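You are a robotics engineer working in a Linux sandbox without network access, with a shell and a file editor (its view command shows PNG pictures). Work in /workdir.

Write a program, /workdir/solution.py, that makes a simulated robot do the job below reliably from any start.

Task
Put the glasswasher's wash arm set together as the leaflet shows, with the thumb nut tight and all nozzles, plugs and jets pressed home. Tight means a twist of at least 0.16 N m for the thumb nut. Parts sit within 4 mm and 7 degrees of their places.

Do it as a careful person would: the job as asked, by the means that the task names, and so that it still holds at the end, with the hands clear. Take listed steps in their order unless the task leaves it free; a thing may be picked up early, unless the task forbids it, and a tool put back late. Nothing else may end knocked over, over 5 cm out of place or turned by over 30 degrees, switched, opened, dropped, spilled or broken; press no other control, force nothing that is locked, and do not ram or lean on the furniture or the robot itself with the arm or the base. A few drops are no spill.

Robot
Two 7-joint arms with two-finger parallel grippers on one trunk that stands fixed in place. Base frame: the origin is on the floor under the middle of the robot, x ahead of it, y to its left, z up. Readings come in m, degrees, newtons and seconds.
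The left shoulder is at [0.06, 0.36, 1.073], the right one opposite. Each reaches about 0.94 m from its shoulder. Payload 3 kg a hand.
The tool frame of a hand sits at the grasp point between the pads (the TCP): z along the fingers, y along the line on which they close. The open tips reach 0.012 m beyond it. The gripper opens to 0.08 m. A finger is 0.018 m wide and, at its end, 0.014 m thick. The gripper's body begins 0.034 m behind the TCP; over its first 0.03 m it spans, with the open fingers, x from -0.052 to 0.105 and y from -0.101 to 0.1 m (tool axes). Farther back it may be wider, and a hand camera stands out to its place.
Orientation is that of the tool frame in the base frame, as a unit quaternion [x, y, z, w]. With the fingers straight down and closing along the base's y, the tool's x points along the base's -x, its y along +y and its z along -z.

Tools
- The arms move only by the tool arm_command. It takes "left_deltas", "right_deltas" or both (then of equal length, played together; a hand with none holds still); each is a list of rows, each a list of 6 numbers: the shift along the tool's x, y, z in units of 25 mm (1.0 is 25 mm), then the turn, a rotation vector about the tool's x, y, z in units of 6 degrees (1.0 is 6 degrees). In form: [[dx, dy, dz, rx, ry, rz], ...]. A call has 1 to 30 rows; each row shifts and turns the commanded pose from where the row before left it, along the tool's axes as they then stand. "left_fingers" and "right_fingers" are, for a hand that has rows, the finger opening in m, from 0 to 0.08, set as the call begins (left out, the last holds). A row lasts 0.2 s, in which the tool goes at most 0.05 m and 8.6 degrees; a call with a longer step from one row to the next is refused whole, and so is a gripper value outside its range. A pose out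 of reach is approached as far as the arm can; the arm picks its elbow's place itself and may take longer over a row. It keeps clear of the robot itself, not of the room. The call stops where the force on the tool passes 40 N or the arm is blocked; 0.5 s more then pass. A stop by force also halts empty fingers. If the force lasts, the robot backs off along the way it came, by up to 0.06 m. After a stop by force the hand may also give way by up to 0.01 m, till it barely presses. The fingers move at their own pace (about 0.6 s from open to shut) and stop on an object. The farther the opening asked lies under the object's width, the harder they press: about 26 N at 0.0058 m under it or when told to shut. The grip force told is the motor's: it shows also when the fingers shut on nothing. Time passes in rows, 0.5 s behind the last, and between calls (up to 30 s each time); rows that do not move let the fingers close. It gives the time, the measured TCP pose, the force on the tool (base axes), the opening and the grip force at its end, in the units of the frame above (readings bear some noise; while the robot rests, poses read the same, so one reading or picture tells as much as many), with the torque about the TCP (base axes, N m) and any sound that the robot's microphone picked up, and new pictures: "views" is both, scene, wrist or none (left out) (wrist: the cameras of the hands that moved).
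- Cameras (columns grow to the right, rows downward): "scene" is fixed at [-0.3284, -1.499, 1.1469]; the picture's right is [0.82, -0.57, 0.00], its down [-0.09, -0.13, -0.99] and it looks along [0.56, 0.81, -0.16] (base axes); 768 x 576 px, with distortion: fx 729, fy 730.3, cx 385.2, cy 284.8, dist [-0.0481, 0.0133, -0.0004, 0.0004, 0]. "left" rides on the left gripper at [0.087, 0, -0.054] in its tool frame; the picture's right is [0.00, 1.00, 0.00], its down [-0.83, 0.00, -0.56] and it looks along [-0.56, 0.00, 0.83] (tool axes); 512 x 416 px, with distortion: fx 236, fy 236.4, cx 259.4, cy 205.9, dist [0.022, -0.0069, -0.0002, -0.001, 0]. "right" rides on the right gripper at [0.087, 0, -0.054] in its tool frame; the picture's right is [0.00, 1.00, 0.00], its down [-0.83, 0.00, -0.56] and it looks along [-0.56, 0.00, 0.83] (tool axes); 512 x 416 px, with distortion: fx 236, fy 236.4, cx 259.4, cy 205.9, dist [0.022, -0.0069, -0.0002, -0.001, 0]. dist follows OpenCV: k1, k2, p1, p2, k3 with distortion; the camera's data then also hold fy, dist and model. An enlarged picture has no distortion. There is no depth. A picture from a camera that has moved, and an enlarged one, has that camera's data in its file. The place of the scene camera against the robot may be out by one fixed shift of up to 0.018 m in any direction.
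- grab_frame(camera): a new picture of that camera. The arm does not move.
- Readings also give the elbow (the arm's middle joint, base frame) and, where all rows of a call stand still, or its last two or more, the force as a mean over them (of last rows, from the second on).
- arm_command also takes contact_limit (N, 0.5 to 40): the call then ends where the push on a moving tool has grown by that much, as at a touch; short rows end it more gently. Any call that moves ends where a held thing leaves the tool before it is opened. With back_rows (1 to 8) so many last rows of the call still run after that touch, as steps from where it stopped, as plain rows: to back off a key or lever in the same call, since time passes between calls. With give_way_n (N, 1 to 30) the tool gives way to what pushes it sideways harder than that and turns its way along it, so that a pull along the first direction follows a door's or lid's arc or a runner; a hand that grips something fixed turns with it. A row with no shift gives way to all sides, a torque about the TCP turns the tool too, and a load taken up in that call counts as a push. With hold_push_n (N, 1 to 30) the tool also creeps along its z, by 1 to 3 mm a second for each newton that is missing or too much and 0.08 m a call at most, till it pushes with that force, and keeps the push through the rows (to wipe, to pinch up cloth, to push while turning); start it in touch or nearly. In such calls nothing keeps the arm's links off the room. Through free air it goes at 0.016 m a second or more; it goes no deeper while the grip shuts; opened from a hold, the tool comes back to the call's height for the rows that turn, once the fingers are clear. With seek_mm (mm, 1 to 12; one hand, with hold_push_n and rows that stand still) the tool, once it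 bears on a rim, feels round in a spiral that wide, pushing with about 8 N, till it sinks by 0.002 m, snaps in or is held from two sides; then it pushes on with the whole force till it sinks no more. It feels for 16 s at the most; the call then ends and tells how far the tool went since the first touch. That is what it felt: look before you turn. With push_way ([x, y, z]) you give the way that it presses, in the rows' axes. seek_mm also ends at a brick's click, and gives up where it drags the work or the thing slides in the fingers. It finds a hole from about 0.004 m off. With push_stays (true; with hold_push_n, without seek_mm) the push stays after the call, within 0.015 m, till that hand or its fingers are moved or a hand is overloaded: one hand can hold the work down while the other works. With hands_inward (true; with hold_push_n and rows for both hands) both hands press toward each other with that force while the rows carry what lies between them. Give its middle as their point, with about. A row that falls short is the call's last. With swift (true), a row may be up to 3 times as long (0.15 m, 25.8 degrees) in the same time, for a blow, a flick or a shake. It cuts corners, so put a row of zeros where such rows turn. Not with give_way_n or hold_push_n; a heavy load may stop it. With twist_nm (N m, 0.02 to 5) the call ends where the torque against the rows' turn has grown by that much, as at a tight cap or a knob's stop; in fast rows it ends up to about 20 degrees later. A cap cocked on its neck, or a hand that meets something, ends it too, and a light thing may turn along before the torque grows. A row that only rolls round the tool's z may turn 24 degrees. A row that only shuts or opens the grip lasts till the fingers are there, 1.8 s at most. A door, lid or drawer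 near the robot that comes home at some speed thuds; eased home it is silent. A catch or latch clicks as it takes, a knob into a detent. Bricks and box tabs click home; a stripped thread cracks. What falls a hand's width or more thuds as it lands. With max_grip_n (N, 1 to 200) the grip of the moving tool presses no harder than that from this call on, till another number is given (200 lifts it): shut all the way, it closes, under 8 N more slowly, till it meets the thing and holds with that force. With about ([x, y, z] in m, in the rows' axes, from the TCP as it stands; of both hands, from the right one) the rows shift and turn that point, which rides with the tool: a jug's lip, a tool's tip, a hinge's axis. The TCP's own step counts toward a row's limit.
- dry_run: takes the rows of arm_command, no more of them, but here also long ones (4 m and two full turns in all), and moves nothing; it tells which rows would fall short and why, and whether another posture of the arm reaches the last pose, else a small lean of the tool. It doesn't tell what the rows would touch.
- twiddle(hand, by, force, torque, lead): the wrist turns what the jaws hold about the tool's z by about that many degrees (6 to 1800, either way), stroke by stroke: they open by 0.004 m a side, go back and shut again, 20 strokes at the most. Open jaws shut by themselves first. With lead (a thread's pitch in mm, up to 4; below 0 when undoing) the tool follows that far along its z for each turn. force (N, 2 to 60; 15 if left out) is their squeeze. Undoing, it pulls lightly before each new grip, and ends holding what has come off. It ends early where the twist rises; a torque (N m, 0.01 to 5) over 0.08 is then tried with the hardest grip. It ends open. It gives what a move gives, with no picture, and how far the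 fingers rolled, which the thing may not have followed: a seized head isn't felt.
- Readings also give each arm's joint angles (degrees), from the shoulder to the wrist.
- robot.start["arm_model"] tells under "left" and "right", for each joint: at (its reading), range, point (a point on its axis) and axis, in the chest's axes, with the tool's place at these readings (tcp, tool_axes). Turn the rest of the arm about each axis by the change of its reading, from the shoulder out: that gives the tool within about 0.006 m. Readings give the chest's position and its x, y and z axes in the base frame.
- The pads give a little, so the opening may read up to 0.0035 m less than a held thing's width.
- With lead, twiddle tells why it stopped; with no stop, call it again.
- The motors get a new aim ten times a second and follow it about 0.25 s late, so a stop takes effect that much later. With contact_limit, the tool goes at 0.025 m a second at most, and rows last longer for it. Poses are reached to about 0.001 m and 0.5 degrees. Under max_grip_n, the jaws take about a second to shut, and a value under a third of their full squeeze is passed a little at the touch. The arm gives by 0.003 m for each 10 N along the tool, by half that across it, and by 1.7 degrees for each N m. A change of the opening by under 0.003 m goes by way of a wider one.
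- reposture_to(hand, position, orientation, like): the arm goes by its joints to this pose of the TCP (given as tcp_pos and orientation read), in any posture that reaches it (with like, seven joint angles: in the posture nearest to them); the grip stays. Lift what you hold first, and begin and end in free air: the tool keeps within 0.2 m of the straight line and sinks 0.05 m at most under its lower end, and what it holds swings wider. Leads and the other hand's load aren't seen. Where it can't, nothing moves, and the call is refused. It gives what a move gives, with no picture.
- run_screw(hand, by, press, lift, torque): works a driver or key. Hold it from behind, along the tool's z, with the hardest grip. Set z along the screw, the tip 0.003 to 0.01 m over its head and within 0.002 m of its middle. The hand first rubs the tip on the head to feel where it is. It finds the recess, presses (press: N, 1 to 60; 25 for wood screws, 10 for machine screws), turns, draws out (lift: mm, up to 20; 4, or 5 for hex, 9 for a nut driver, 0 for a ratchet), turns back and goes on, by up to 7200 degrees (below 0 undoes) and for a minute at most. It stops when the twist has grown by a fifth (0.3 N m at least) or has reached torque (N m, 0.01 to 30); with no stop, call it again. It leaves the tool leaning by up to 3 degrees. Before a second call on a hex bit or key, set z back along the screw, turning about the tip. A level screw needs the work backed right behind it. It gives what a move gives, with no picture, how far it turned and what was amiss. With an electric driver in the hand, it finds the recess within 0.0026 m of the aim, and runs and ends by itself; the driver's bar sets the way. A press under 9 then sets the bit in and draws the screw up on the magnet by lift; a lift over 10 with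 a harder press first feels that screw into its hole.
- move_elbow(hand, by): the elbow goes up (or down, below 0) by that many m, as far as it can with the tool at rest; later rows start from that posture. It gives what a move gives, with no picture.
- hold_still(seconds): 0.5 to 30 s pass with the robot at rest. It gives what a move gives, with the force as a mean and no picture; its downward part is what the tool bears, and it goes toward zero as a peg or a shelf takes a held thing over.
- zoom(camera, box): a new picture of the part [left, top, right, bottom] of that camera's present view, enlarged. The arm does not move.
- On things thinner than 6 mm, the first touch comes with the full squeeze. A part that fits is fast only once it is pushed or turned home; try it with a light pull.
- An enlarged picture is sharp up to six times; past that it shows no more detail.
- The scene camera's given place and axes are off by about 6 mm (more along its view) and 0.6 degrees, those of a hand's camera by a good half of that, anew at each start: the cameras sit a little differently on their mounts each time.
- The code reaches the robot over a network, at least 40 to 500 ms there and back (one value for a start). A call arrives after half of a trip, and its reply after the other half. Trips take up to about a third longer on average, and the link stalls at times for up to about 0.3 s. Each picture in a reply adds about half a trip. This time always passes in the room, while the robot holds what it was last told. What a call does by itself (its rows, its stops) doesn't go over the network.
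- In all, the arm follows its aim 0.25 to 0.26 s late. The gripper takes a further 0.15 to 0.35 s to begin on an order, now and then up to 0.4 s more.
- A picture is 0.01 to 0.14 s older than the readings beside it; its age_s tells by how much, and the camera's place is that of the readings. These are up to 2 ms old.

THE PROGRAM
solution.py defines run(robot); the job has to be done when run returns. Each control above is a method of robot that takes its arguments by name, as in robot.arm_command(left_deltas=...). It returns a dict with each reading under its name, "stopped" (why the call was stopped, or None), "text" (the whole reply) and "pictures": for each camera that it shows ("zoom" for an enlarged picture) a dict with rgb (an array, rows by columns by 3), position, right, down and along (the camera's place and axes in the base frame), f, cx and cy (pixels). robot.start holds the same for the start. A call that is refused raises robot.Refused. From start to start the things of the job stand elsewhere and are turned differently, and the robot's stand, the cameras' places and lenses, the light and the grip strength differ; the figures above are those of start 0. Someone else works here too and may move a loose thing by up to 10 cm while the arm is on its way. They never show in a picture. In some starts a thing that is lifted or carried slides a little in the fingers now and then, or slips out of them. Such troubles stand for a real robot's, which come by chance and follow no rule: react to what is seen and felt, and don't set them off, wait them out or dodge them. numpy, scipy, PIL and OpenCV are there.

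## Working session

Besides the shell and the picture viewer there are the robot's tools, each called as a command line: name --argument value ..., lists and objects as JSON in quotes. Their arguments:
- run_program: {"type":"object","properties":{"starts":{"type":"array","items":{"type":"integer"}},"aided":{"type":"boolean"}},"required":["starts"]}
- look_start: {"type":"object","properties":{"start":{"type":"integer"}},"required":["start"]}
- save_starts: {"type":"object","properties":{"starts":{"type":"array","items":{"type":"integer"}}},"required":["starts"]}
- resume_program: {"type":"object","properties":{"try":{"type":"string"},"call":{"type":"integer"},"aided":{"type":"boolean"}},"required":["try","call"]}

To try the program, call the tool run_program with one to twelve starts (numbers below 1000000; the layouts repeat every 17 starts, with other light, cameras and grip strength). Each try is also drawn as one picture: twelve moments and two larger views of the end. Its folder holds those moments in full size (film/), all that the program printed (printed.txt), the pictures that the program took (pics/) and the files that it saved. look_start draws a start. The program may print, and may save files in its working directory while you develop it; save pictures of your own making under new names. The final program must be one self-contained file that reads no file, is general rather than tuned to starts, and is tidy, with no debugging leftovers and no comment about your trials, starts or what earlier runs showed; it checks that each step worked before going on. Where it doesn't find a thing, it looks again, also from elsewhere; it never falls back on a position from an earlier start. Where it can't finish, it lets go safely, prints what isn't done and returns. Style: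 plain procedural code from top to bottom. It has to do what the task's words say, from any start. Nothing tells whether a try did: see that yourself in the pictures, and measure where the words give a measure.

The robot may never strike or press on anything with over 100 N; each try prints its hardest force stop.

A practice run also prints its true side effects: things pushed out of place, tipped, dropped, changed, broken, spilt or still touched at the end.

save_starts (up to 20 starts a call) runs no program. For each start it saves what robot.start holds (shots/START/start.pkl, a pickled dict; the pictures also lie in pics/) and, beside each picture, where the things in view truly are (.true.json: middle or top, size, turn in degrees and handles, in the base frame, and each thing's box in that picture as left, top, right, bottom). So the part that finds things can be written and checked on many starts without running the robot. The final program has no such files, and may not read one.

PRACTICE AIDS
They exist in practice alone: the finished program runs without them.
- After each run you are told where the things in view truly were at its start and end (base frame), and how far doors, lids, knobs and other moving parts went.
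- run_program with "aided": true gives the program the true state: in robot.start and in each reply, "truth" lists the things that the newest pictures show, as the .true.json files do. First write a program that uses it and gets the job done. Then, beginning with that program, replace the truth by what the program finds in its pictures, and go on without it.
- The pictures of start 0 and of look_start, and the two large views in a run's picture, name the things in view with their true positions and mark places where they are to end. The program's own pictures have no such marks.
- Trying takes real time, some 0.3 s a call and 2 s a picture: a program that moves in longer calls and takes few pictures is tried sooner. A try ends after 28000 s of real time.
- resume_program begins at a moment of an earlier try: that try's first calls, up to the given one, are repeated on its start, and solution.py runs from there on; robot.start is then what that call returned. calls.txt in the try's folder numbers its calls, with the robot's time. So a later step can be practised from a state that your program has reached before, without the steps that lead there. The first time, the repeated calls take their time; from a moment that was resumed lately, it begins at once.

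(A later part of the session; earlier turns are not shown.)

```bash
cd /workdir && grep -n TROUBLE runs/019_start*/log.txt | cut -c1-200; cat dev/lv.sh; dev/lv.sh 019 80 95 175
```

```text
runs/019_start68/log.txt:224:  !! TROUBLE take the fingers did not get hold of the ring
runs/019_start72/log.txt:196:  !! TROUBLE put_down the rinse arm has slipped out of the fingers
runs/019_start72/log.txt:376:   !! TROUBLE examine the nozzle is not where it was
runs/019_start74/log.txt:312:   !! TROUBLE examine the nozzle is not where it was
runs/019_start75/log.txt:628:  !! TROUBLE insert the left hand was stopped on its way (out of reach)
runs/019_start75/log.txt:642:  !! TROUBLE put_down the left hand was stopped on its way (out of reach)
runs/019_start75/log.txt:655:  !! TROUBLE put_down the left hand was stopped on its way (out of reach)
runs/019_start77/log.txt:827:  !! TROUBLE insert the plug did not go into its hole
runs/019_start79/log.txt:301:   !! TROUBLE examine the nozzle is not where it was
runs/019_start80/log.txt:133:  !! TROUBLE slide_on the ring is not on the spindle
runs/019_start80/log.txt:295:  !! TROUBLE slide_on the rinse arm is not on the spindle
runs/019_start80/log.txt:376:  !! TROUBLE slide_on the wash arm is not where it was
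runs/019_start80/log.txt:612:   !! TROUBLE examine the nozzle is not where it was
runs/019_start80/log.txt:1482:  !! TROUBLE take the fingers met something on their way down
runs/019_start81/log.txt:276:   !! TROUBLE examine the rinse arm is not where it was
#!/bin/bash
# lv.sh RUN START from to : compact log lines
sed -n "$3,$4p" /workdir/runs/$1_start$2/log.txt | sed -E 's/stops so far.*//; s/stopped in row ([0-9]+) \([a-z]+ hand\): the force on the tool changed.*/TOUCH\1/; s/stopped in row ([0-9]+) \([a-z]+ hand\): the force on the tool passed.*/FORCE\1/; s/ T\[[^]]*\]//; s/push_way=\([^)]*\)//; s/contact_limit/cl/; s/ t=[0-9.]+ //; s/, /,/g; s/-0\.0([],])/0\1/g' | ( [ -n "$5" ] && cat || sed -E 's/ q\[[^]]*\]//' ) | cut -c1-190
   fit examine_turned ring v[19] s=0.93 d[-1.4,0.0,0.0] r[0,0.0,0.0] 
   fit examine_turned ring v[19] s=0.91 d[-0.1,-0.2,-0.1] r[-0.8,0.2,0] 
  < examine True 0.3s
  #69 n=2 | l p[351.6,-76.6,785.9] F[0.1,-0.4,-1.1] w38.7 g0.0 
  #70 n=2 | l p[351.8,-76.4,777.5] F[0.0,-0.3,0.3] w38.7 g0.1 
  #71 n=5 cl=5 | l p[351.4,-76.7,754.0] F[-0.4,-0.1,0.2] w38.7 g0.1 
  #72 n=1 fingers=0.0 | l p[351.4,-76.8,754.1] F[-0.5,-0.1,1.4] w27.9 g26.2 
  fit close_on ring v[20] s=0.83 d[-0.2,-0.9,0.1] r[-0.7,-0.4,0.0] 
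  #74 n=4 | l p[352.3,-76.4,789.1] F[0.7,-1.0,-0.6] w27.9 g26.0 
 < best_spin ((0.48,<hub [499.6,-64.0,740.4]>,P[499.6,-64.0,774.4]z[0.0,0.0,1.0]y15.0),0) 0.0s
 > slide_on left <hub [499.6,-64.0,740.4]> P[499.6,-64.0,774.4]z[0.0,0.0,1.0]y15.0
  #75 n=8 | l p[499.7,-63.7,868.3] F[-0.2,-0.5,-0.9] w0.3 g19.6 stopped in row 8 (left hand): the held thing left the tool; the commanded pose is now the measured one heard: thud stopped in 
  > let_go left 0.07
   #76 n=2 fingers=0.0093 | l p[499.7,-63.8,868.4] F[1.0,-0.1,0.4] w9.9 g0.0 
   #77 n=15 cl=6 | l p[500.3,-63.6,938.3] F[-0.8,0.3,-0.3] w9.9 g0.1 
  > height_over_seat left ring P[499.6,-64.0,774.4]z[0.0,0.0,1.0]y15.0
   fit height_over_seat ring v[21] s=0.41 d[1.0,0.2,-0.2] r[0.2,0.3,0.0] 
   fit height_over_seat ring v[21] s=0.44 d[0.8,1.5,-2.5] r[0.1,0.2,0.0] 
   fit height_over_seat ring v[21] s=0.21 d[0.5,0.7,-0.9] r[0.0,-0.1,0.0] 
   fit height_over_seat ring v[21] s=0.21 d[-0.5,-0.2,1.0] r[0.2,-0.1,0.0] 
   fit height_over_seat ring v[21] s=0.27 d[-0.8,0.4,-0.8] r[-0.2,-0.2,0.0] 
   fit height_over_seat ring v[21] s=0.18 d[-0.3,1.1,-1.3] r[-0.2,-0.1,0] 
   fit height_over_seat ring v[21] s=0.14 d[-0.4,0.8,-0.9] r[-0.3,0.1,0.0] 
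   fit height_over_seat ring v[21] s=0.19 d[-1.2,0.7,-1.1] r[-0.3,-0.3,0.0] 
   fit height_over_seat ring v[21] s=0.16 d[-0.1,0.2,-0.6] r[-0.1,0.2,0.0] 
   fit height_over_seat ring v[21] s=0.16 d[-0.4,-1.1,2.0] r[0.2,-0.1,0.0] 
  #79 n=3 fingers=0.08 | l p[499.2,-61.9,889.7] F[-0.6,-0.4,0.4] w79.7 g0.0 
  > height_over_seat left ring P[499.6,-64.0,774.4]z[0.0,0.0,1.0]y15.0
   fit height_over_seat ring v[22] s=0.40 d[0.8,0.7,-1.3] r[-0.1,0.2,0.0] 
   fit height_over_seat ring v[22] s=0.30 d[1.0,1.2,-1.7] r[-0.2,0.1,0] 
   fit height_over_seat ring v[22] s=0.25 d[-0.1,-0.5,0.7] r[0.3,0,0.0] 
   fit height_over_seat ring v[22] s=0.24 d[-0.6,0.9,-1.8] r[-0.2,-0.2,0.0] 
   fit height_over_seat ring v[22] s=0.23 d[0.8,-0.4,0.8] r[0.1,0.2,0] 
   fit height_over_seat ring v[22] s=0.21 d[-0.1,0.3,-1.0] r[-0.1,-0.2,0] 
   fit height_over_seat ring v[22] s=0.26 d[-1.1,-0.3,2.2] r[-0.4,-0.2,0] 
   fit height_over_seat ring v[22] s=0.24 d[-0.5,0.6,-0.4] r[-0.5,0.1,0.0] 
   fit height_over_seat ring v[22] s=0.21 d[0.9,0.7,-2.1] r[0.3,0.1,0.0] 
   fit height_over_seat ring v[22] s=0.17 d[0.2,0.8,-2.3] r[0.1,-0.1,0.0] 
  !! TROUBLE slide_on the ring is not on the spindle
> withdraw
 #81 n=6 cl=12 | l p[500.3,-64.8,940.3] F[0.7,0.1,0.6] w79.7 g0.1 
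> survey
 #82 n=13 | l p[494.3,205.7,1153.8] F[-0.6,0.3,0.1] w79.7 g0.0 
 > unwind right
  #83 n=2 | r p[327.7,-470.5,1070.0] F[0.1,0.3,-0.2] w80.1 g0.1 
  #84reposture_to hand=right position=(0.33,-0.47,1.0704) orientation=(0.0,1.0,0.0,0.0) like=(0,-36,0,150,0,65) | r p[329.5,-470.1,1070.3] F[-0.5,-0.7,0.4] w80.1 g0.0 
 #85 n=6 | r p[494.8,-405.5,1158.4] F[0.1,-1.0,0.2] w80.1 g0.1 
 #90 n=8 | l p[475.2,-51.6,1153.6] F[0.5,-1.3,0.8] w79.7 g0.1 
 #95 n=8 | l p[496.6,205.1,1153.8] F[0.0,-0.7,0.0] w79.7 g0.0 
 #100 n=8 | r p[474.4,-151.4,1155.8] F[0.4,0.3,-0.2] w80.1 g0.1 
 #105 n=8 | r p[496.8,-406.6,1156.7] F[-0.1,-0.2,0.8] w80.1 g0.0 
 > follow_tray v23
  fit follow_tray other v[23] s=0.96 d[-0.4,0.2,0.0] r[0.0,0.0,0] 
  fit follow_tray other v[23] s=0.96 d[-0.8,-0.5,0.0] r[0.0,0.0,0.1] 
 < follow_tray P[504.9,254.6,740.4]z[0.0,0.0,1.0]y0.0 0.5s
 > follow_tray v25
  fit follow_tray other v[25] s=0.96 d[0,0.2,0.0] r[0.0,0.0,-0.1] 
  fit follow_tray other v[25] s=0.97 d[-0.3,-0.5,0.0] r[0.0,0,0] 
 < follow_tray P[505.4,-355.9,740.4]z[0.0,0.0,1.0]y0.2 0.3s
 < recognise None 8.6s
    <hub [499.6,-64.0,740.4]> [0.0,0.0,1.0] 
    <wash arm [380.0,284.9,749.6]> [0.0391,-0.0271,0.9989] 
    <rinse arm [471.3,162.7,750.8]> [-0.1376,0.0495,0.9893] 
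    <nut [361.2,51.7,740.4]> [0.0,0,1.0] 
    <ring [309.5,146.0,740.4]> [0,0.0,1.0] 
    <strainer [499.6,-64.0,752.4]> [0.0,0.0,1.0] on
    <nozzle [576.1,-205.4,740.4]> [0.0,0.0,1.0] 
    <nozzle [660.9,-467.6,744.4]> [0.0,0.0,1.0] 
    <nozzle [466.4,-548.8,740.4]> [0.0,0.0,1.0] 
    <nozzle [475.8,-394.7,744.4]> [0.0,0.0,1.0] 
    <nozzle [427.6,-399.7,744.4]> [0.0,0.0,1.0] 
    <nozzle [574.0,-316.8,744.4]> [0.0,0.0,1.0] 
    <plug [625.0,-153.2,740.4]> [0.0,0.0,1.0] 
    <plug [376.3,-171.1,740.4]> [0.0,0.0,1.0] 
    <jet [459.0,-244.7,744.4]> [0.0,0.0,1.0] 
    <jet [349.2,-468.4,750.5]> [1.0,0.0,0.0] 
    <jet [590.3,-172.5,740.4]> [0.0,0.0,1.0] 
    <jet [767.3,-304.2,740.4]> [0.0,0.0,1.0] 
    <ring [453.2,-68.2,752.4]> [0,0.0,1.0] 
> add_part ring 1
 > measure_hub
```

```bash
cd /workdir && dev/lv.sh 019 80 225 380 | grep -v "^ *<" | grep -v "fit height_over"; grep -c "left the tool" runs/019_start*/log.txt
```

```text
  #137 n=2 | l p[391.1,258.8,797.7] F[0.0,-0.9,0.0] w40.8 g0.1 
  #138 n=2 | l p[390.6,255.9,793.5] F[-0.6,0.1,0.6] w40.8 g0.0 
  #139 n=5 cl=5 | l p[389.6,253.9,771.9] F[0.9,0.6,0.2] w40.8 g0.1 
  > examine <wash arm [378.8,284.6,751.3]> (v35,v36)
   fit examine_arm wash arm v[35,36] s=0.90 d[0.3,0.1,-0.2] r[0,-0.1,0.0] 
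  #141 n=1 fingers=0.0 | l p[389.6,253.9,772.1] F[0.4,-0.7,-0.6] w31.9 g26.3 
  fit close_on wash arm v[37] s=0.91 d[-0.1,-0.1,0.1] r[0.2,-0.3,0.2] 
  #143 n=4 | l p[388.6,253.6,807.6] F[-0.8,0.1,-2.3] w31.9 g25.4 
 > slide_on left <hub [499.5,-64.0,740.4]> P[499.5,-64.0,782.4]z[0.0,0.0,1.0]y105.0
  #144 n=13 | l p[463.1,-107.0,881.3] F[0.2,0.6,-1.4] w31.9 g26.8 
  fit sees_hub hub v[38] s=0.69 d[-1.5,-1.5,0] r[0,0.0,0] 
  fit look_with_load wash arm v[39] s=0.87 d[0.0,0.0,0] r[0.0,0.0,0] 
  fit sight_spindle spindle v[39] s=0.74 d[-1.3,-1.5,0.0] r[0.0,0,0.0] 
  #147 n=3 | l p[506.0,-96.1,876.7] F[-0.7,0.1,-1.9] w31.9 g25.5 
  #148 n=2 | l p[507.0,-96.7,870.8] F[0.0,-1.1,-2.0] w31.9 g25.9 
  #149 n=2 | l p[507.2,-97.0,864.6] F[-0.5,0.1,-1.5] w31.9 g25.8 
  fit look_with_load wash arm v[40] s=0.88 d[0,0.0,0] r[0.0,0.0,0] 
  #151 n=2 | l p[505.8,-96.8,859.4] F[-0.3,-0.6,-2.0] w31.9 g26.2 
  > work_past left P[498.2,-65.5,782.4]z[0.0,0.0,1.0]y105.0 0.8194
   #152 n=19 cl=4 | l p[506.8,-96.3,841.3] F[0.2,0.4,-1.2] w31.9 g26.1 TOUCH17
   #153 n=7 cl=4 | l p[506.7,-96.2,839.9] F[0.3,2.8,-0.1] w31.9 g25.9 TOUCH6
  #154 n=13 cl=9 | l p[507.1,-96.1,806.6] F[-0.1,-0.4,-1.7] w31.9 g26.0 TOUCH13
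  > let_go left 0.07
   #155 n=2 fingers=0.0409 | l p[507.3,-96.2,807.0] F[-0.2,0.5,-0.8] w41.0 g0.0 
   #156 n=16 cl=6 | l p[506.6,-96.3,877.3] F[0.0,-0.3,0.3] w41.0 g0.1 
  > height_over_seat left wash arm P[499.5,-64.0,782.4]z[0.0,0.0,1.0]y105.0
> add_part rinse arm 1
 > take right <rinse arm [471.3,162.7,750.8]> P[468.6,193.4,764.0]z[0.138,-0.049,-0.989]y-88.9
  #158 n=17 | l p[331.1,468.6,1072.5] F[0.3,-0.5,-0.2] w41.0 g0.0 
  #159 n=20 fingers=0.0306 | r p[465.1,195.0,823.0] F[-0.4,-1.2,-0.5] w30.8 g0.1 
  > examine <rinse arm [471.3,162.7,750.8]> (v42)
   fit examine_arm rinse arm v[42] s=0.97 d[0.2,0.7,1.9] r[-0.4,1.7,-0.2] 
  #161 n=2 | r p[466.3,196.1,799.7] F[0.6,-0.3,0.3] w30.8 g0.0 
  #162 n=2 | r p[469.4,196.3,790.2] F[-0.1,0.5,0.6] w30.8 g0.1 
  #163 n=6 cl=5 | r p[470.1,193.7,765.4] F[0.6,0.8,0.0] w30.8 g0.0 
  > examine <rinse arm [471.4,163.4,752.7]> (v42,v43)
   fit examine_arm rinse arm v[42,43] s=0.94 d[-0.5,-0.4,0.4] r[-0.5,2.3,-0.1] 
  #165 n=1 fingers=0.0 | r p[469.9,193.7,765.4] F[0.1,-0.3,0.2] w22.6 g26.3 
  fit close_on rinse arm v[44] s=0.86 d[0.0,0,-0.1] r[0,1.2,-0.1] 
  #167 n=4 | r p[470.7,194.9,800.7] F[0.1,-0.5,-2.4] w21.8 g26.3 
 > slide_on right <wash arm [499.5,-64.0,782.4]> P[499.5,-64.0,798.4]z[0.0,0.0,1.0]y15.0
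  #168 n=13 | r p[508.6,32.3,869.4] F[-0.3,-1.8,0.6] w0.3 g20.2 stopped in row 9 (right hand): the held thing left the tool; the commanded pose is now the measured one stopped in row 9 (righ
  > let_go right 0.07
   #169 n=2 fingers=0.0093 | r p[508.4,34.8,868.9] F[0.2,-0.1,-0.1] w10.2 g0.0 
   #170 n=16 cl=6 | r p[508.0,34.9,938.3] F[-0.2,0.0,0.0] w10.2 g0.0 
  > height_over_seat right rinse arm P[499.5,-64.0,798.4]z[0.0,0.0,1.0]y15.0
  #172 n=5 fingers=0.08 | r p[499.4,-59.2,888.2] F[0.0,-0.9,-0.6] w79.6 g0.0 
  > height_over_seat right rinse arm P[499.5,-64.0,798.4]z[0.0,0.0,1.0]y15.0
  !! TROUBLE slide_on the rinse arm is not on the spindle
> withdraw
 #174 n=6 cl=12 | r p[500.1,-61.2,938.9] F[-0.3,-0.5,0.1] w79.6 g0.0 
> survey
 #175 n=11 | r p[522.3,-314.2,1153.9] F[0.5,0.0,0.2] w79.6 g0.1 
 #176 n=8 | l p[523.8,293.0,1154.5] F[0.6,0.3,0.2] w41.0 g0.1 
 #181 n=8 | l p[504.0,35.1,1153.1] F[0.4,-0.2,0.1] w41.0 g0.0 
 #186 n=8 | l p[525.8,293.3,1155.6] F[-0.5,-0.5,1.2] w41.0 g0.0 
 > unwind right
  #191 n=8 | r p[330.0,-468.7,1072.2] F[-0.3,-0.8,-0.2] w79.6 g0.0 
  #192reposture_to hand=right position=(0.33,-0.47,1.0704) orientation=(0.0,1.0,0.0,0.0) like=(0,-36,0,150,0,65) | r p[329.9,-469.8,1070.4] F[-0.7,0.3,0.5] w79.6 g0.1 
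 #193 n=13 | r p[502.4,-62.9,1156.8] F[0.1,-0.1,1.7] w79.6 g0.0 
 #198 n=8 | r p[522.7,-318.8,1154.6] F[0.9,-0.5,0.3] w79.6 g0.1 
 > follow_tray v47
  fit follow_tray other v[47] s=0.95 d[-0.5,0.0,0.0] r[0,0.0,0.1] 
  fit follow_tray other v[47] s=0.94 d[0.3,5.7,0.0] r[0,0.0,0] 
 > follow_tray v49
  fit follow_tray other v[49] s=0.97 d[-0.4,-0.1,0.0] r[0,0.0,0] 
  fit follow_tray other v[49] s=0.97 d[-0.8,-0.3,0.0] r[0,0.0,0.1] 
> add_part rinse arm 1
 > measure_hub
  #199 n=8 | l p[333.0,468.4,1071.6] F[0.3,-0.4,-0.2] w41.0 g0.1 
  #200 n=10 | r p[497.1,-63.9,910.8] F[0.4,-0.5,0.2] w79.6 g0.0 
  #202 n=23 | r p[499.4,-64.5,910.1] F[0.1,0.1,0.1] w79.6 g0.1 
  fit measure_hub hub v[51,52] s=0.50 d[0.0,0.1,0.0] r[0,0.0,0.0] 
 > take left <rinse arm [528.6,79.9,752.5]> P[504.8,60.4,765.7]z[0.066,0.01,-0.998]y40.1
  #204 n=19 | r p[331.3,-466.5,1071.4] F[0.1,0.8,-0.6] w79.6 g0.0 
  #205 n=19 fingers=0.0306 | l p[505.4,58.0,819.6] F[0.5,0.2,0.3] w30.9 g0.0 
  > examine <rinse arm [528.6,79.9,752.5]> (v53)
   fit examine_arm rinse arm v[53] s=0.96 d[-0.8,0.6,-2.8] r[0.3,-0.1,0.0] 
  #207 n=2 | l p[505.4,59.7,793.5] F[-0.4,-0.2,0.6] w30.9 g0.1 
  #208 n=2 | l p[504.2,60.3,787.1] F[0.7,0.8,-0.4] w30.9 g0.1 
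  #209 n=6 cl=5 | l p[504.2,60.9,762.2] F[-0.3,-0.6,-0.2] w30.9 g0.0 
  > examine <rinse arm [527.8,80.5,749.6]> (v53,v54)
   fit examine_arm rinse arm v[53,54] s=0.95 d[-0.6,0.8,0.0] r[3.2,2.6,0.3] 
  #211 n=1 fingers=0.0 | l p[504.1,60.9,762.4] F[-0.2,-0.3,0.8] w22.2 g25.8 
  fit close_on rinse arm v[55] s=0.94 d[0,0.1,0.3] r[-0.8,-1.0,0.1] 
  #213 n=4 | l p[504.1,60.9,796.7] F[-0.6,0.2,-3.5] w22.1 g25.6 
 > slide_on left <wash arm [499.5,-63.9,782.4]> P[499.5,-63.9,798.4]z[0.0,0.0,1.0]y41.3
  #214 n=6 | l p[447.3,-51.9,869.4] F[-0.1,0.1,-1.8] w22.1 g26.7 
  fit sees_hub hub v[56] s=0.13 d[-0.9,-0.8,0] r[0,0.0,0.0] 
  > measure_hub
   #216 n=19 | l p[326.9,468.0,1070.6] F[-0.3,-0.3,-1.5] w22.1 g26.7 
   #217 n=13 | r p[498.5,-63.7,910.9] F[1.1,-0.5,-0.9] w79.6 g0.1 
   #219 n=23 | r p[498.7,-63.7,910.4] F[0.8,-0.5,0.4] w79.6 g0.0 
   fit measure_hub hub v[57,58] s=0.50 d[-0.9,-0.7,0.0] r[0,0.0,0.0] 
  > unwind right
   #221 n=19 | r p[330.2,-471.6,1071.4] F[0.6,-0.4,1.1] w79.6 g0.0 
   #222reposture_to hand=right position=(0.33,-0.47,1.0704) orientation=(0.0,1.0,0.0,0.0) like=(0,-36,0,150,0,65) | r p[330.1,-469.5,1070.6] F[0.4,0.1,-1.0] w79.6 g0.0 
  #223 n=2 | r p[330.7,-471.1,1070.5] F[0.1,-0.7,-0.3] w79.6 g0.1 
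  #224 n=19 | l p[447.9,-48.3,866.5] F[0.0,-0.3,-1.8] w21.9 g25.6 
  fit look_with_load rinse arm v[59] s=0.21 d[0.0,0.0,0] r[0.2,-0.2,0.0] 
  fit look_with_load rinse arm v[59] s=0.31 d[-3.2,-2.6,1.0] r[11.2,-15.6,1.2] 
  fit sight_spindle spindle v[59] s=0.65 d[-2.7,-2.0,0.0] r[0.0,0,0.0] 
  fit follow_arm wash arm v[59] s=0.42 d[-0.5,0.2,0.1] r[0.3,0.1,2.4] 
  !! TROUBLE slide_on the wash arm is not where it was
> withdraw
 #226 n=6 cl=12 | l p[447.9,-49.9,917.9] F[0.3,-0.3,-2.3] w21.9 g26.1 
 > put_down left
runs/019_start68/log.txt:0
runs/019_start71/log.txt:0
runs/019_start72/log.txt:1
runs/019_start74/log.txt:0
runs/019_start75/log.txt:0
runs/019_start77/log.txt:0
runs/019_start78/log.txt:0
runs/019_start79/log.txt:0
runs/019_start80/log.txt:2
runs/019_start81/log.txt:0
runs/019_start83/log.txt:0
```

```bash
cd /workdir/dev && python3 rec.py 019 80 55,56,59,60 2 1 plain; cd ..; dev/lv.sh 019 80 378 470 | grep -v "^ *<" | grep -v "fit height_over"
```

```text
 #226 n=6 cl=12 | l p[447.9,-49.9,917.9] F[0.3,-0.3,-2.3] w21.9 g26.1 
 > put_down left
  #227 n=19 | l p[510.7,200.2,800.6] F[0.3,-0.4,-0.7] w21.8 g26.0 
  #228 n=4 cl=6 | l p[510.6,200.1,787.9] F[0.0,0.3,-2.0] w21.7 g26.0 TOUCH3
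  #229 n=30 cl=2.5 | l p[510.6,200.0,785.6] F[-0.6,0.7,-0.7] w21.7 g25.8 TOUCH4
  > let_go left
   #230 n=2 fingers=0.0307 | l p[510.7,200.0,785.5] F[0.5,0.1,0.4] w30.6 g0.1 
   #231 n=13 cl=6 | l p[510.5,199.2,846.0] F[0.1,0.4,-0.5] w30.6 g0.1 
> survey
 #232 n=9 | l p[440.0,246.3,1151.2] F[0.1,-0.3,-0.8] w30.6 g0.0 
 #233 n=6 | r p[442.2,-365.3,1151.4] F[0.1,-0.8,0.9] w79.6 g0.1 
 #238 n=8 | l p[420.9,-10.6,1154.1] F[-0.2,-0.2,0.3] w30.6 g0.1 
 #243 n=8 | l p[442.0,245.9,1150.6] F[0.6,0.1,-0.5] w30.6 g0.1 
 #248 n=8 | r p[426.0,-111.3,1152.1] F[-0.1,0.0,-0.2] w79.6 g0.1 
 #253 n=8 | r p[445.0,-363.4,1152.9] F[0.0,-0.1,0.6] w79.6 g0.0 
 > follow_tray v60
  fit follow_tray other v[60] s=0.99 d[0.6,-0.2,0.0] r[0,0,0.0] 
  fit follow_tray other v[60] s=0.99 d[-0.2,-0.4,0.0] r[0,0,0] 
 > follow_tray v62
  fit follow_tray other v[62] s=0.98 d[0.0,0.2,0.0] r[0,0.0,0] 
  fit follow_tray other v[62] s=0.98 d[-0.4,-0.4,0.0] r[0,0.0,0.1] 
> add_part rinse arm 1
 > measure_hub
  #254 n=8 | l p[329.3,467.1,1068.0] F[-0.1,0.0,0.5] w30.6 g0.0 
  #255 n=11 | r p[500.7,-66.8,909.2] F[0.5,0.1,0.2] w79.6 g0.0 
  #257 n=23 | r p[501.1,-66.1,911.6] F[0.0,-1.2,0.8] w79.6 g0.1 
  fit measure_hub hub v[64,65] s=0.50 d[0.0,0.1,0.0] r[0,0.0,0] 
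 > take left <rinse arm [479.9,199.4,744.4]> P[509.9,199.4,759.4]z[0.0,0,-1.0]y-179.8
  #259 n=19 | r p[332.0,-472.0,1068.9] F[-0.3,-0.7,-1.0] w79.6 g0.1 
  #260 n=12 fingers=0.0306 | l p[508.0,200.2,815.2] F[0.2,1.1,0.6] w30.6 g0.0 
  > examine <rinse arm [479.9,199.4,744.4]> (v66)
   fit examine_arm rinse arm v[66] s=0.99 d[-6.2,0.5,0.2] r[0.0,-0.4,-0.3] 
  #262 n=2 | l p[502.1,201.1,790.4] F[-0.3,0.7,1.2] w30.6 g0.1 
  #263 n=2 | l p[503.4,199.9,783.6] F[-0.4,-0.1,-0.2] w30.6 g0.0 
  #264 n=5 cl=5 | l p[506.2,198.0,758.9] F[-0.2,0.5,0.1] w30.6 g0.0 
  > examine <rinse arm [473.8,199.8,744.6]> (v66,v67)
   fit examine_arm rinse arm v[66,67] s=0.96 d[0,0.3,0] r[1.1,0.1,0] 
  #266 n=1 fingers=0.0 | l p[506.2,198.2,759.0] F[-0.1,1.7,0.2] w21.8 g25.9 
  fit close_on rinse arm v[68] s=0.94 d[0.1,0.2,-0.1] r[-0.7,0.0,-0.4] 
  #268 n=4 | l p[506.1,199.0,796.0] F[-0.4,-0.2,-2.2] w21.8 g25.5 
 > slide_on left <wash arm [498.6,-64.5,782.4]> P[498.6,-64.5,798.4]z[0.0,0,1.0]y45.6
  > unwind left
   #269 n=12 | l p[329.3,469.8,1069.4] F[-0.1,0.5,-2.0] w21.8 g25.8 
   #270reposture_to hand=left position=(0.33,0.47,1.0704) orientation=(0.0,1.0,0.0,0.0) like=(0,-36,0,150,0,65) | l p[330.7,470.0,1070.4] F[0.2,0.2,-1.3] w21.8 g25.9 
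  #271 n=18 | l p[442.3,-57.7,872.5] F[-0.6,-0.7,-2.1] w21.8 g26.2 
  fit sees_hub hub v[69] s=0.75 d[-1.8,-1.3,0] r[0.0,0.0,0.0] 
  fit look_with_load rinse arm v[70] s=0.96 d[-0.1,0.1,0] r[0.1,-0.1,0.0] 
  fit sight_spindle spindle v[70] s=0.80 d[-1.7,-1.0,0.0] r[0.0,0,0.0] 
  fit follow_arm wash arm v[70] s=0.91 d[-2.0,-0.6,0.2] r[0.2,-0.3,0.0] 
  #274 n=3 | l p[473.0,-88.5,866.6] F[0.5,1.1,-2.1] w21.8 g26.0 
  #275 n=2 | l p[474.1,-89.3,863.8] F[0.5,0.3,-2.3] w21.8 g25.9 
  #276 n=2 | l p[474.0,-89.7,858.0] F[0.4,-0.8,-2.4] w21.8 g26.3 
  fit look_with_load rinse arm v[71] s=0.95 d[0,0.0,0] r[0,0.0,0.0] 
  #278 n=2 | l p[475.1,-89.0,851.6] F[0.5,0.0,-2.1] w21.8 g25.9 
  > work_past left P[496.9,-65.6,798.4]z[0.0,0,1.0]y45.7 0.8194
   #279 n=19 cl=4 | l p[474.7,-88.9,832.6] F[2.8,0.9,-3.3] w21.8 g26.4 TOUCH17
  #280 n=8 cl=9 | l p[474.7,-88.6,814.0] F[4.3,0.9,0.9] w21.8 g25.9 
  > let_go left 0.07
   #281 n=2 fingers=0.0308 | l p[474.8,-88.7,814.2] F[0.3,0.4,0.1] w30.8 g0.1 
   #282 n=16 cl=6 | l p[474.3,-88.3,883.6] F[-0.5,0.8,1.2] w30.8 g0.2 
  > height_over_seat left rinse arm P[498.6,-64.5,798.4]z[0.0,0,1.0]y45.7
> add_part ring 2
```

View /workdir/pics/s.png

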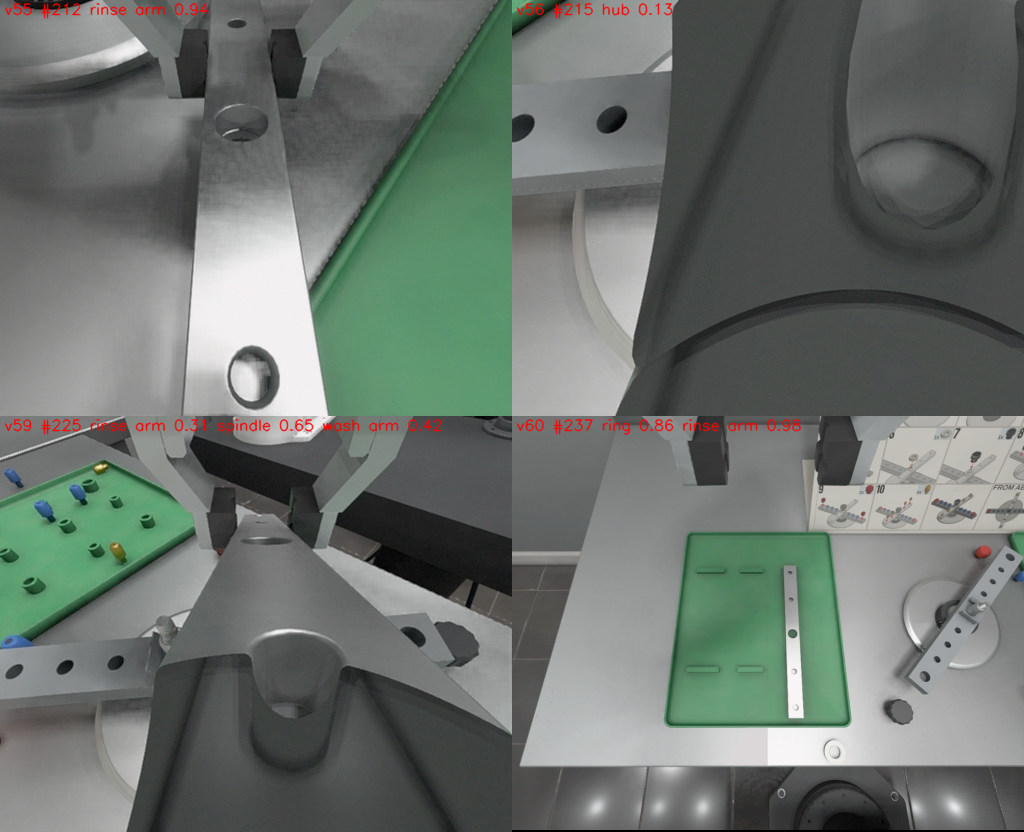

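```bash
cd /workdir; dev/lv.sh 019 80 1455 1484 | grep -v "^ *<" ; echo ------; dev/lv.sh 019 68 200 226 | grep -v "^ *<"; echo -----;  dev/lv.sh 019 81 262 278 | grep -v "^ *<"
```

```text
  #757 n=9 fingers=0.032 | r p[380.0,-464.8,814.0] F[-1.6,-0.9,0.1] w31.9 g0.3 
  > examine <jet [365.0,-465.5,750.5]> (v176)
   fit examine_turned jet v[176] s=0.26 d[-2.3,2.6,0.0] r[0,0.0,3.4] 
   fit examine_turned jet v[176] s=0.28 d[2.8,-1.5,0] r[0.0,0.0,0] 
   fit examine_turned jet v[176] s=0.29 d[1.1,-1.0,0] r[0.0,0,0] 
   fit examine_turned jet v[176] s=0.83 d[0.2,0.6,0.0] r[0.0,0,-3.6] 
   fit examine_turned jet v[176] s=0.84 d[0.2,-2.0,0.0] r[0.0,0,8.1] 
   fit examine_turned jet v[176] s=0.43 d[0.2,-0.1,0] r[0,0.0,-4.9] 
   fit examine_turned jet v[176] s=0.80 d[0.1,-0.5,0.4] r[0.0,-0.3,0] 
 > take right <jet [349.6,-463.3,750.5]> P[366.0,-460.9,759.5]z[-0.258,0.018,-0.966]y-3.9
  #759 n=12 fingers=0.0211 | r p[365.0,-460.6,814.4] F[0.2,0.3,0.3] w20.9 g0.0 
  > examine <jet [349.6,-463.3,750.5]> (v177)
   fit examine_turned jet v[177] s=0.83 d[-0.3,1.2,0.0] r[0,0,0.4] 
   fit examine_turned jet v[177] s=0.53 d[-1.3,-0.1,0.0] r[0.0,0,0.0] 
   fit examine_turned jet v[177] s=0.34 d[1.6,-0.6,0] r[0.0,0.0,0.0] 
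   fit examine_turned jet v[177] s=0.83 d[0.3,0.8,0.0] r[0,0,-3.4] 
   fit examine_turned jet v[177] s=0.66 d[2.5,-1.1,0] r[0,0,-4.0] 
   fit examine_turned jet v[177] s=0.84 d[0.0,-2.0,0.0] r[0,0.0,8.3] 
   fit examine_turned jet v[177] s=0.86 d[0.6,0,0.5] r[-0.2,-0.4,0.0] 
  #761 n=2 | r p[364.9,-459.4,788.8] F[0.7,-0.6,1.2] w20.9 g0.1 
  #762 n=2 | r p[365.7,-460.0,782.7] F[-1.0,-0.2,0.4] w20.9 g0.1 
  #763 n=5 cl=5 | r p[365.8,-458.3,768.6] F[0.0,-0.8,0.3] w20.9 g0.0 TOUCH4
  #764 n=6 cl=4 | r p[365.9,-458.4,768.3] F[-0.1,0.9,0.6] w20.9 g0.2 TOUCH2
  !! TROUBLE take the fingers met something on their way down
> withdraw
 #765 n=6 cl=12 | r p[365.5,-457.2,818.6] F[0.0,-0.1,0.1] w21.2 g0.1 
------
  #135 n=8 cl=9 | l p[634.4,-71.4,812.5] F[0.6,0.4,-0.3] w21.9 g29.2 
  > let_go left 0.07
   #136 n=2 fingers=0.0309 | l p[633.9,-71.8,811.4] F[0.0,0.0,-0.1] w30.6 g0.2 
   #137 n=15 cl=6 | l p[634.3,-72.9,882.3] F[-0.1,0.0,-0.8] w30.6 g0.0 
  > height_over_seat left rinse arm P[661.6,-53.7,798.4]z[0.0,0.0,1.0]y31.1
   fit height_over_seat rinse arm v[38] s=0.92 d[-0.4,-1.5,0.6] r[0.3,0.2,-0.1] 
> add_part ring 2
 > take left <ring [623.4,431.4,740.4]> P[623.4,431.4,754.2]z[0,0,-1.0]y135.0
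  #139 n=14 fingers=0.0387 | l p[622.2,428.5,808.6] F[-0.1,0.9,0.2] w38.8 g0.1 
  > examine <ring [623.4,431.4,740.4]> (v39)
   fit examine_turned ring v[39] s=0.95 d[2.3,0.6,0] r[0,0,0] 
   fit examine_turned ring v[39] s=0.96 d[0.1,-0.1,-0.2] r[-0.5,-0.3,0] 
  #141 n=2 | l p[625.0,428.7,784.1] F[0.8,-0.9,0.4] w38.8 g0.0 
  #142 n=2 | l p[625.5,431.2,779.1] F[0.2,0.1,0.9] w38.8 g0.0 
  #143 n=6 cl=5 | l p[625.7,432.9,754.8] F[-0.5,1.2,0.2] w38.8 g0.0 
  #144 n=1 fingers=0.0 | l p[625.7,433.0,754.9] F[0.3,-0.3,-0.6] w0.0 g23.5 
  fit close_on ring v[40] s=0.31 d[0.1,0.0,0.0] r[0.0,0.0,0] 
  > let_go left
   #146 n=2 fingers=0.009 | l p[625.6,433.0,754.9] F[-0.1,0.0,-0.4] w10.0 g0.1 
   #147 n=13 cl=6 | l p[626.6,433.4,814.5] F[0.1,-0.5,0.0] w10.0 g0.1 
  !! TROUBLE take the fingers did not get hold of the ring
> withdraw
 #148 n=6 cl=12 | l p[626.7,433.3,864.0] F[-0.4,-0.2,-1.0] w10.0 g0.1 
-----
  fit fit_side other v[38,39] s=0.67 d[4.9,-2.0,-0.5] r[-2.3,-4.0,1.3] 
  fit fit_side other v[38,39] s=0.24 d[1.5,2.3,0.2] r[0,0.0,0.0] 
  fit fit_side other v[38,39] s=0.47 d[1.7,-1.1,-3.8] r[0.2,0.7,1.3] 
  fit fit_side other v[38,39] s=0.36 d[-6.0,-10.4,-0.1] r[0,0.0,0] 
  fit fit_side other v[38,39] s=0.35 d[4.5,-2.5,0.9] r[1.7,1.8,0.8] 
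  fit fit_side other v[38,39] s=0.26 d[-5.2,-9.4,0.0] r[0.0,0,0] 
  fit fit_side other v[38,39] s=0.84 d[2.8,-1.8,-3.4] r[7.0,12.5,1.2] 
  fit fit_side other v[38,39] s=0.23 d[5.5,9.6,-0.1] r[0.0,0,0.0] 
 > take left <rinse arm [823.4,410.7,750.9]> P[815.2,381.0,765.1]z[0.0,0.0,-1.0]y61.6
  #145 n=10 fingers=0.0254 | l p[814.5,379.9,820.9] F[0.0,0.1,-0.2] w25.6 g0.2 
  > examine <rinse arm [823.4,410.7,750.9]> (v40)
   fit examine_arm rinse arm v[40] s=0.39 d[-0.8,0.4,-0.1] r[0.0,-0.1,0] 
   !! TROUBLE examine the rinse arm is not where it was
> withdraw
 #147 n=6 cl=12 | l p[815.2,379.6,870.9] F[0.5,0.2,0.4] w25.6 g0.0 
```

```bash
cd /workdir; cat src/80_handle.py
```

```text
# ---------------------------------------------------------------- taking parts up and putting them down

def outline_points(kind, place):
    """The points of a part that a picture of it should take in. Of an arm, that is its middle."""
    return apply(place, corners_of(np.clip(bounds(kind), -0.065, 0.065)[None]))


def held_place(hand):
    return tcp(hand) @ load_of(hand)["in hand"]


def hole_support(kind, place, views):
    return edge_support(dict(SHAPES[kind], lines=[]), place, views)


def examine_turned(thing, view):
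    """The pose of a loose part other than an arm, and the support for it."""
    kind, expected, middle = thing["kind"], thing["place"], middle_of(thing)
    starts, patch, blockers = [expected], None, others_near(thing)
    if kind in PEGS or attitude(expected) != "upright":
        seen = patches(view, kind, [other for other in standing() if other.get("on")])
        patch = min(seen, key=lambda patch: np.linalg.norm(patch["point"] - middle), default=None)
        if patch is None or np.linalg.norm(patch["point"] - middle) > 0.03:
            lose(thing, view["hand"])
        poses = [place for _, place in resting_poses(kind, [patch])]
        starts += [place for place in poses if attitude(place) != "lying"]
        starts += [place for place in poses if attitude(place) == "lying"][:3]
    fits = []
    for start in starts:
        spread, swivel = (6 if start is expected else 3), 8 * (attitude(start) == "lying")
        place, support = fit(SHAPES[kind], start, [view], (spread, spread, 0), (0, 0, swivel), blockers=blockers)
        likely = 0.08 * (start[:3, 2] @ expected[:3, 2]) + (agreement(patch, kind, place) if patch else 0)
        fits.append((support + likely, place, support))
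    _, place, support = max(fits, key=first)
    leaning, better = fit(SHAPES[kind], place, [view], (2, 2, 3), (11, 11, 0), blockers=blockers)
    return (leaning, better) if better > support + 0.12 else (place, support)


def examine_arm(arm, views):
    """The pose of a loose arm and the support for it, which is nil if its holes are not where they then should be."""
    kind, expected, blockers = arm["kind"], arm["place"], others_near(arm)
    spreads = ((2, 1.5, 1), 1.5) if arm.get("inspected") else (6, (8, 2.5, 2.5))
    axes = turn(UP, bearing(expected[:3, 0]))
    place, support = fit(SHAPES[kind], expected, views, *spreads, axes, blockers)
    for roll in (-28, 28) if support < 0.85 and len(views) == 1 and not arm.get("inspected") else ():
        start = rested(kind, middle_of(arm), rolled(kind, expected, roll)[:3, :3])
        leaning, better = fit(SHAPES[kind], start, views, 6, (12, 2.5, 2.5), axes, blockers)
        if better > support + 0.08:
            place, support = leaning, better
    return place, support * (abs(roll_of(place)) > 55 or hole_support(kind, place, views) > 0.3)


def examine(thing, views):
    """Finds how a loose thing really rests, from close views. Tells whether that is much as expected."""
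    kind, expected = thing["kind"], thing["place"]
    place, support = examine_arm(thing, views) if kind in ARMS else examine_turned(thing, views[0])
    if support < (0.55 if kind in ARMS else 0.4) or (support < 0.7 and colour_match(kind, place, views[0]) < 0.8):
        if kind not in ARMS or thing.get("inspected"):
            lose(thing, views[0]["hand"])
        thing["doubtful"] = True
        return False
    was, thing["place"] = middle_of(thing), place
    if np.linalg.norm(middle_of(thing) - was) > 0.02:
        lose(thing, views[0]["hand"])
    return distance(place, expected) < 8 * MM and angle_between(place[:3, 2], expected[:3, 2]) < 15


def fit_side(arm, views):
    """How sure it is that views from the side show a rolled arm, and its pose. Only its upper face has blind holes."""
    kind, middle = arm["kind"], middle_of(arm)
    bar, holes = dict(SHAPES[kind], rims=[]), dict(SHAPES[kind], lines=[], rims=SHAPES[kind]["rims"][1:])
    flat = rolled(kind, arm["place"], -roll_of(arm["place"]))
    fits = []
    for roll, aside in itertools.product((90, 35, 0, -35), (0, -0.013, 0.013)):
        start = rested(kind, middle + aside * flat[:3, 1], rolled(kind, flat, roll)[:3, :3])
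        place, support = fit(bar, start, views, (7, 7, 3), (8, 2, 2), flat[:3, :3])
        for flip in (0, 180) if roll == 90 else (0,):
            placed, seen = fit(holes, rolled(kind, place, flip), views, (16, 0.7, 0.7), 0, flat[:3, :3])
            fits.append((support + (seen - 0.45) * (seen > 0), placed))
    return max(fits, key=first)


def inspect_side(arm):
    """Looks across an arm that may lie on its side, to see which way its holes face."""
    kind, middle, points = arm["kind"], middle_of(arm), obstacles()
    views = []
    for side in (-90, 90):
        tools = [pose(middle + 0.09 * UP, hand_rotation(bearing(arm["place"][:3, 0]) + side + skew, pitch))
                 for pitch in (0, 15, -15) for skew in (0, -20, 20)]
        cost, tool, hand = min(((*easiest(hand, tools, 0.08, points), hand) for hand in HANDS), key=first)
        if np.isfinite(cost):
            travel(hand, tool, 0.08)
            views.append(look(hand, apply(arm["place"], [[-0.11, 0, 0], [0.11, 0, 0]])))
    if not views:
        raise Trouble(f"the {kind} is out of reach")
    sure, arm["place"] = fit_side(arm, views)
    arm["inspected"] = True
    if sure < 0.8:
        lose(arm, views[0]["hand"])


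def descend(hand, tool):
    """Lowers the open fingers round a thing."""
    ease_down(hand, tool, (30, 24))
    for pace, limit in ((6, 5), (2, 4)):
        move(hand, tool, pace=pace * MM, rest=1, contact_limit=limit)
        if tcp(hand)[2, 3] < tool[2, 3] + 3.5 * MM:
            return
    fail_at(hand, tool, "the fingers met something on their way down")


def clamped(thing, tool):
    """Where the flat pads bring a thing as they shut: midway between them, with its axis along them."""
    across, middle = tool[:3, 1], middle_of(thing)
    axis = thing["place"][:3, 0 if thing["kind"] in ARMS else 2]
    squared = turn_between(axis, axis - across * (axis @ across) * (abs(axis @ across) < 0.6))
    return pose(middle + across * ((tool[:3, 3] - middle) @ across), squared) @ shifted(thing["place"], -middle)


def close_on(hand, thing, tool):
    """Shuts the fingers on a thing and notes how it then sits between them."""
    kind = thing["kind"]
    grip = set_fingers(hand, 0)
    view = look(hand, outline_points(kind, thing["place"]), 6 * MM)
    spreads = ((0.7, 1, 0.7), (10, 0.7, 1.5)) if kind in ARMS else ((1.5, 0.8, 0.4), 2)
    axes = turn(UP, bearing(view["tool"][:3, 1]) - 90)
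    place, support = fit(SHAPES[kind], clamped(thing, view["tool"]), [view], *spreads, axes, others_near(thing))
    widest = span(thing, tool) + (5 if kind in ARMS else 1.5) * MM
    if not 0.7 * min(span(thing, tool), width_of(kind)) < grip < widest:
        let_go(hand)
        thing.update(doubtful=True, inspected=False)
        fail_at(hand, tool, f"the fingers did not get hold of the {kind}")
    thing.update({"held": hand, "grip": grip, "in hand": inverse(view["tool"]) @ place, "support": support})
    thing["askew"] = thing.get("askew") or (kind in ARMS and abs(grip - width_of(kind)) > 1.8 * MM)


def take(hand, thing, tool):
    """Looks at a thing from above the planned grip, and takes it up if it rests as expected."""
    kind, was = thing["kind"], thing["place"]
    travel(hand, shifted(tool, HOVER * UP), span(thing, tool) + SPARE_OPENING)
    views = [look(hand, outline_points(kind, was), 0.018)]
    if not examine(thing, views):
        return
    planned = shifted(tool, (thing["place"] - was)[:3, 3])
    options = [option for _, tools in grasps(thing, False) for option in tools]
    tool = min(options, key=lambda option: np.linalg.norm((option - planned)[:3] * [1, 1, 1, 20]))
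    if np.isinf(grip_effort(hand, tool, thing, obstacles(but=thing))) and thing.get("looks", 0) < 3:
        thing["looks"] = thing.get("looks", 0) + 1
        return
    descend(hand, tool)
    if kind in ARMS:
        examine(thing, views + [look(hand, outline_points(kind, thing["place"]))])
    close_on(hand, thing, tool)
    lift_hand(hand, 0.035 if thing["place"][2, 3] < bench["table"] + 0.03 else 0.07)
    check_hold(hand)


def drag(hand, thing, tool, way):
    """Draws a part out of a spot that is too tight for a grip, with the shut fingertips resting on it."""
    top = top_of(thing)
    travel(hand, shifted(tool, HOVER * UP), 0.0)
    if examine(thing, [look(hand, outline_points(thing["kind"], thing["place"]), 0.018)]):
        tool = shifted(tool, top_of(thing) - top)
        ease_down(hand, tool, (14, 6))
        move(hand, shifted(tool, -4 * MM * UP), pace=1 * MM, contact_limit=2.5)
        pressed = shifted(rig["aim"][hand], -0.8 * MM * UP)
        move(hand, pressed, shifted(pressed, way), pace=2.5 * MM, rest=1)
        lift_hand(hand, HOVER)
        rig["failed"][hand].append(tool)
        thing["place"] = shifted(thing["place"], 0.6 * way)


def look_with_load(hand, points, margin=8 * MM):
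    """A view of the hand's load and these points. Notes it if the load has slid in the fingers."""
    check_hold(hand)
    thing = load_of(hand)
    view = look(hand, np.vstack([outline_points(thing["kind"], held_place(hand)), points]), margin)
    shape, start = view["in front"].pop()
    axes, blockers = view["tool"][:3, :3], others_near({"place": start})
    place, support = fit(shape, start, [view], 0.4, (0.3, 0.7, 0.3), axes, blockers)
    if support < max(thing["support"] - 0.1, 0.6):
        slid, better = fit(shape, start, [view], (6, 0.5, 8), (3, 20, 1), axes, blockers)
        if better > max(support + 0.1, 0.45) and colour_match(thing["kind"], slid, view) > 0.8:
            place, support, thing["support"] = slid, better, better
    thing.update({"in hand": inverse(view["tool"]) @ place, "support": max(support, thing["support"]),
                  "last support": support})
    view["in front"].append((shape, place))
    return view


def let_go(hand, lift=0.06, wider=SPARE_OPENING):
    """Opens the fingers a little and lifts the hand. Fingers that still pinch or catch something open further."""
    if load_of(hand):
        load_of(hand)["held"] = None
    clear = shifted(rig["aim"][hand], lift * UP)
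    for _ in range(3):
        move(hand, rig["aim"][hand], rest=1, fingers=opening(hand) + wider)
        if squeeze(hand) < 3 and not move(hand, clear, pace=5 * MM, rest=1, contact_limit=6):
            return
    raise Trouble(f"the {hand} hand does not come free")


def ease_over(hand):
    """Lets an arm that stands tilted on its edge sink onto its back between the loosened fingers."""
    away = -unit(held_place(hand)[:3, 2] * [1, 1, 0])
    set_fingers(hand, opening(hand) + 6 * MM)
    move(hand, shifted(rig["aim"][hand], 8 * MM * away + 1 * MM * UP), pace=1 * MM, rest=1, contact_limit=6)
    move(hand, shifted(rig["aim"][hand], 10 * MM * away + 8 * MM * UP), pace=2 * MM, fingers=0.03, contact_limit=6)


def put_down(hand):
    """Puts the hand's load on a free spot, turned as near as may be to the way it is wanted."""
    check_hold(hand)
    thing = load_of(hand)
    tool, place = best_resting_place(hand, thing)
    travel(hand, shifted(tool, 0.04 * UP))
    move(hand, shifted(tool, 8 * MM * UP), pace=8 * MM, contact_limit=6)
    move(hand, shifted(tool, -2 * MM * UP), pace=1 * MM, rest=1, contact_limit=2.5)
    if laying_lean(thing)[1]:
        ease_over(hand)
    thing.update(place=place, moves=thing.get("moves", 0) + 1, looks=0, askew=False, doubtful=False, inspected=False)
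    let_go(hand)


def withdraw():
    """Lifts the hands clear and puts down what they hold. A load that is held fast is left where it is."""
    for hand in HANDS:
        thing = load_of(hand)
        low = tcp(hand)[2, 3] < bench["table"] + 0.15
        if low and "force" in str(lift_hand(hand, 0.05, contact_limit=12)) and thing:
            let_go(hand)
            forget(thing)
    for hand in filter(load_of, HANDS):
        put_down(hand)


def track_arm(hand, arm, point):
    """Looks at a mounted arm round this point, notes how far it has turned and returns its pose."""
    view = look_with_load(hand, [point], 0.04) if load_of(hand) else look(hand, [point], 0.045)
    return follow_arm(arm, view)


def spin_arms(degrees):
    """Turns the mounted arms on the spindle, with one of them loose between the open fingers."""
    wash, points = mounted("wash arm")[0], obstacles()
    home = wash["place"]
    shares = np.linspace(0, 1, int(abs(degrees) / 5) + 2)
    spins = [home @ pose(rotation=turn(UP, share * degrees)) @ inverse(home) for share in shares]
    best = (np.inf, None, None, None)
    free_hands = [hand for hand in HANDS if not load_of(hand)]
    for arm, hand in itertools.product([wash, *mounted("rinse arm")], free_hands):
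        radius, tips = (0.113, 0.005) if arm is wash else (0.083, 0.004)
        for end, facing, pitch in itertools.product((0, 180), (0, 180), (0, 15, -15)):
            tools = [spin @ arm["place"] @ pinch(radius * level(end), hand_rotation(facing, pitch), tips) for spin in spins]
            cost = abs(pitch) / 15 + max(strain(hand, tool) for tool in tools)
            cost += effort(hand, tools[0], width_of(arm["kind"]) + SPARE_OPENING, points, best[0] - cost)
            best = min(best, (cost, hand, arm, tools), key=first)
    cost, hand, arm, tools = best
    if not np.isfinite(cost):
        raise Trouble("the arms cannot be turned")
    travel(hand, shifted(tools[0], 0.05 * UP), width_of(arm["kind"]) + SPARE_OPENING)
    track_arm(hand, arm, tools[0][:3, 3])
    tools = [wash["place"] @ inverse(home) @ tool for tool in tools]
    descend(hand, tools[0])
    set_fingers(hand, width_of(arm["kind"]) + 3 * MM)
    stopped = move(hand, *tools[1:], rest=3)
    let_go(hand)
    if stopped:
        fail_at(hand, tools[0], "the hand was stopped while turning the arms")
    put_at(wash, wash["place"] @ pose(rotation=turn(UP, degrees)))
    track_arm(hand, arm, tools[-1][:3, 3])
```

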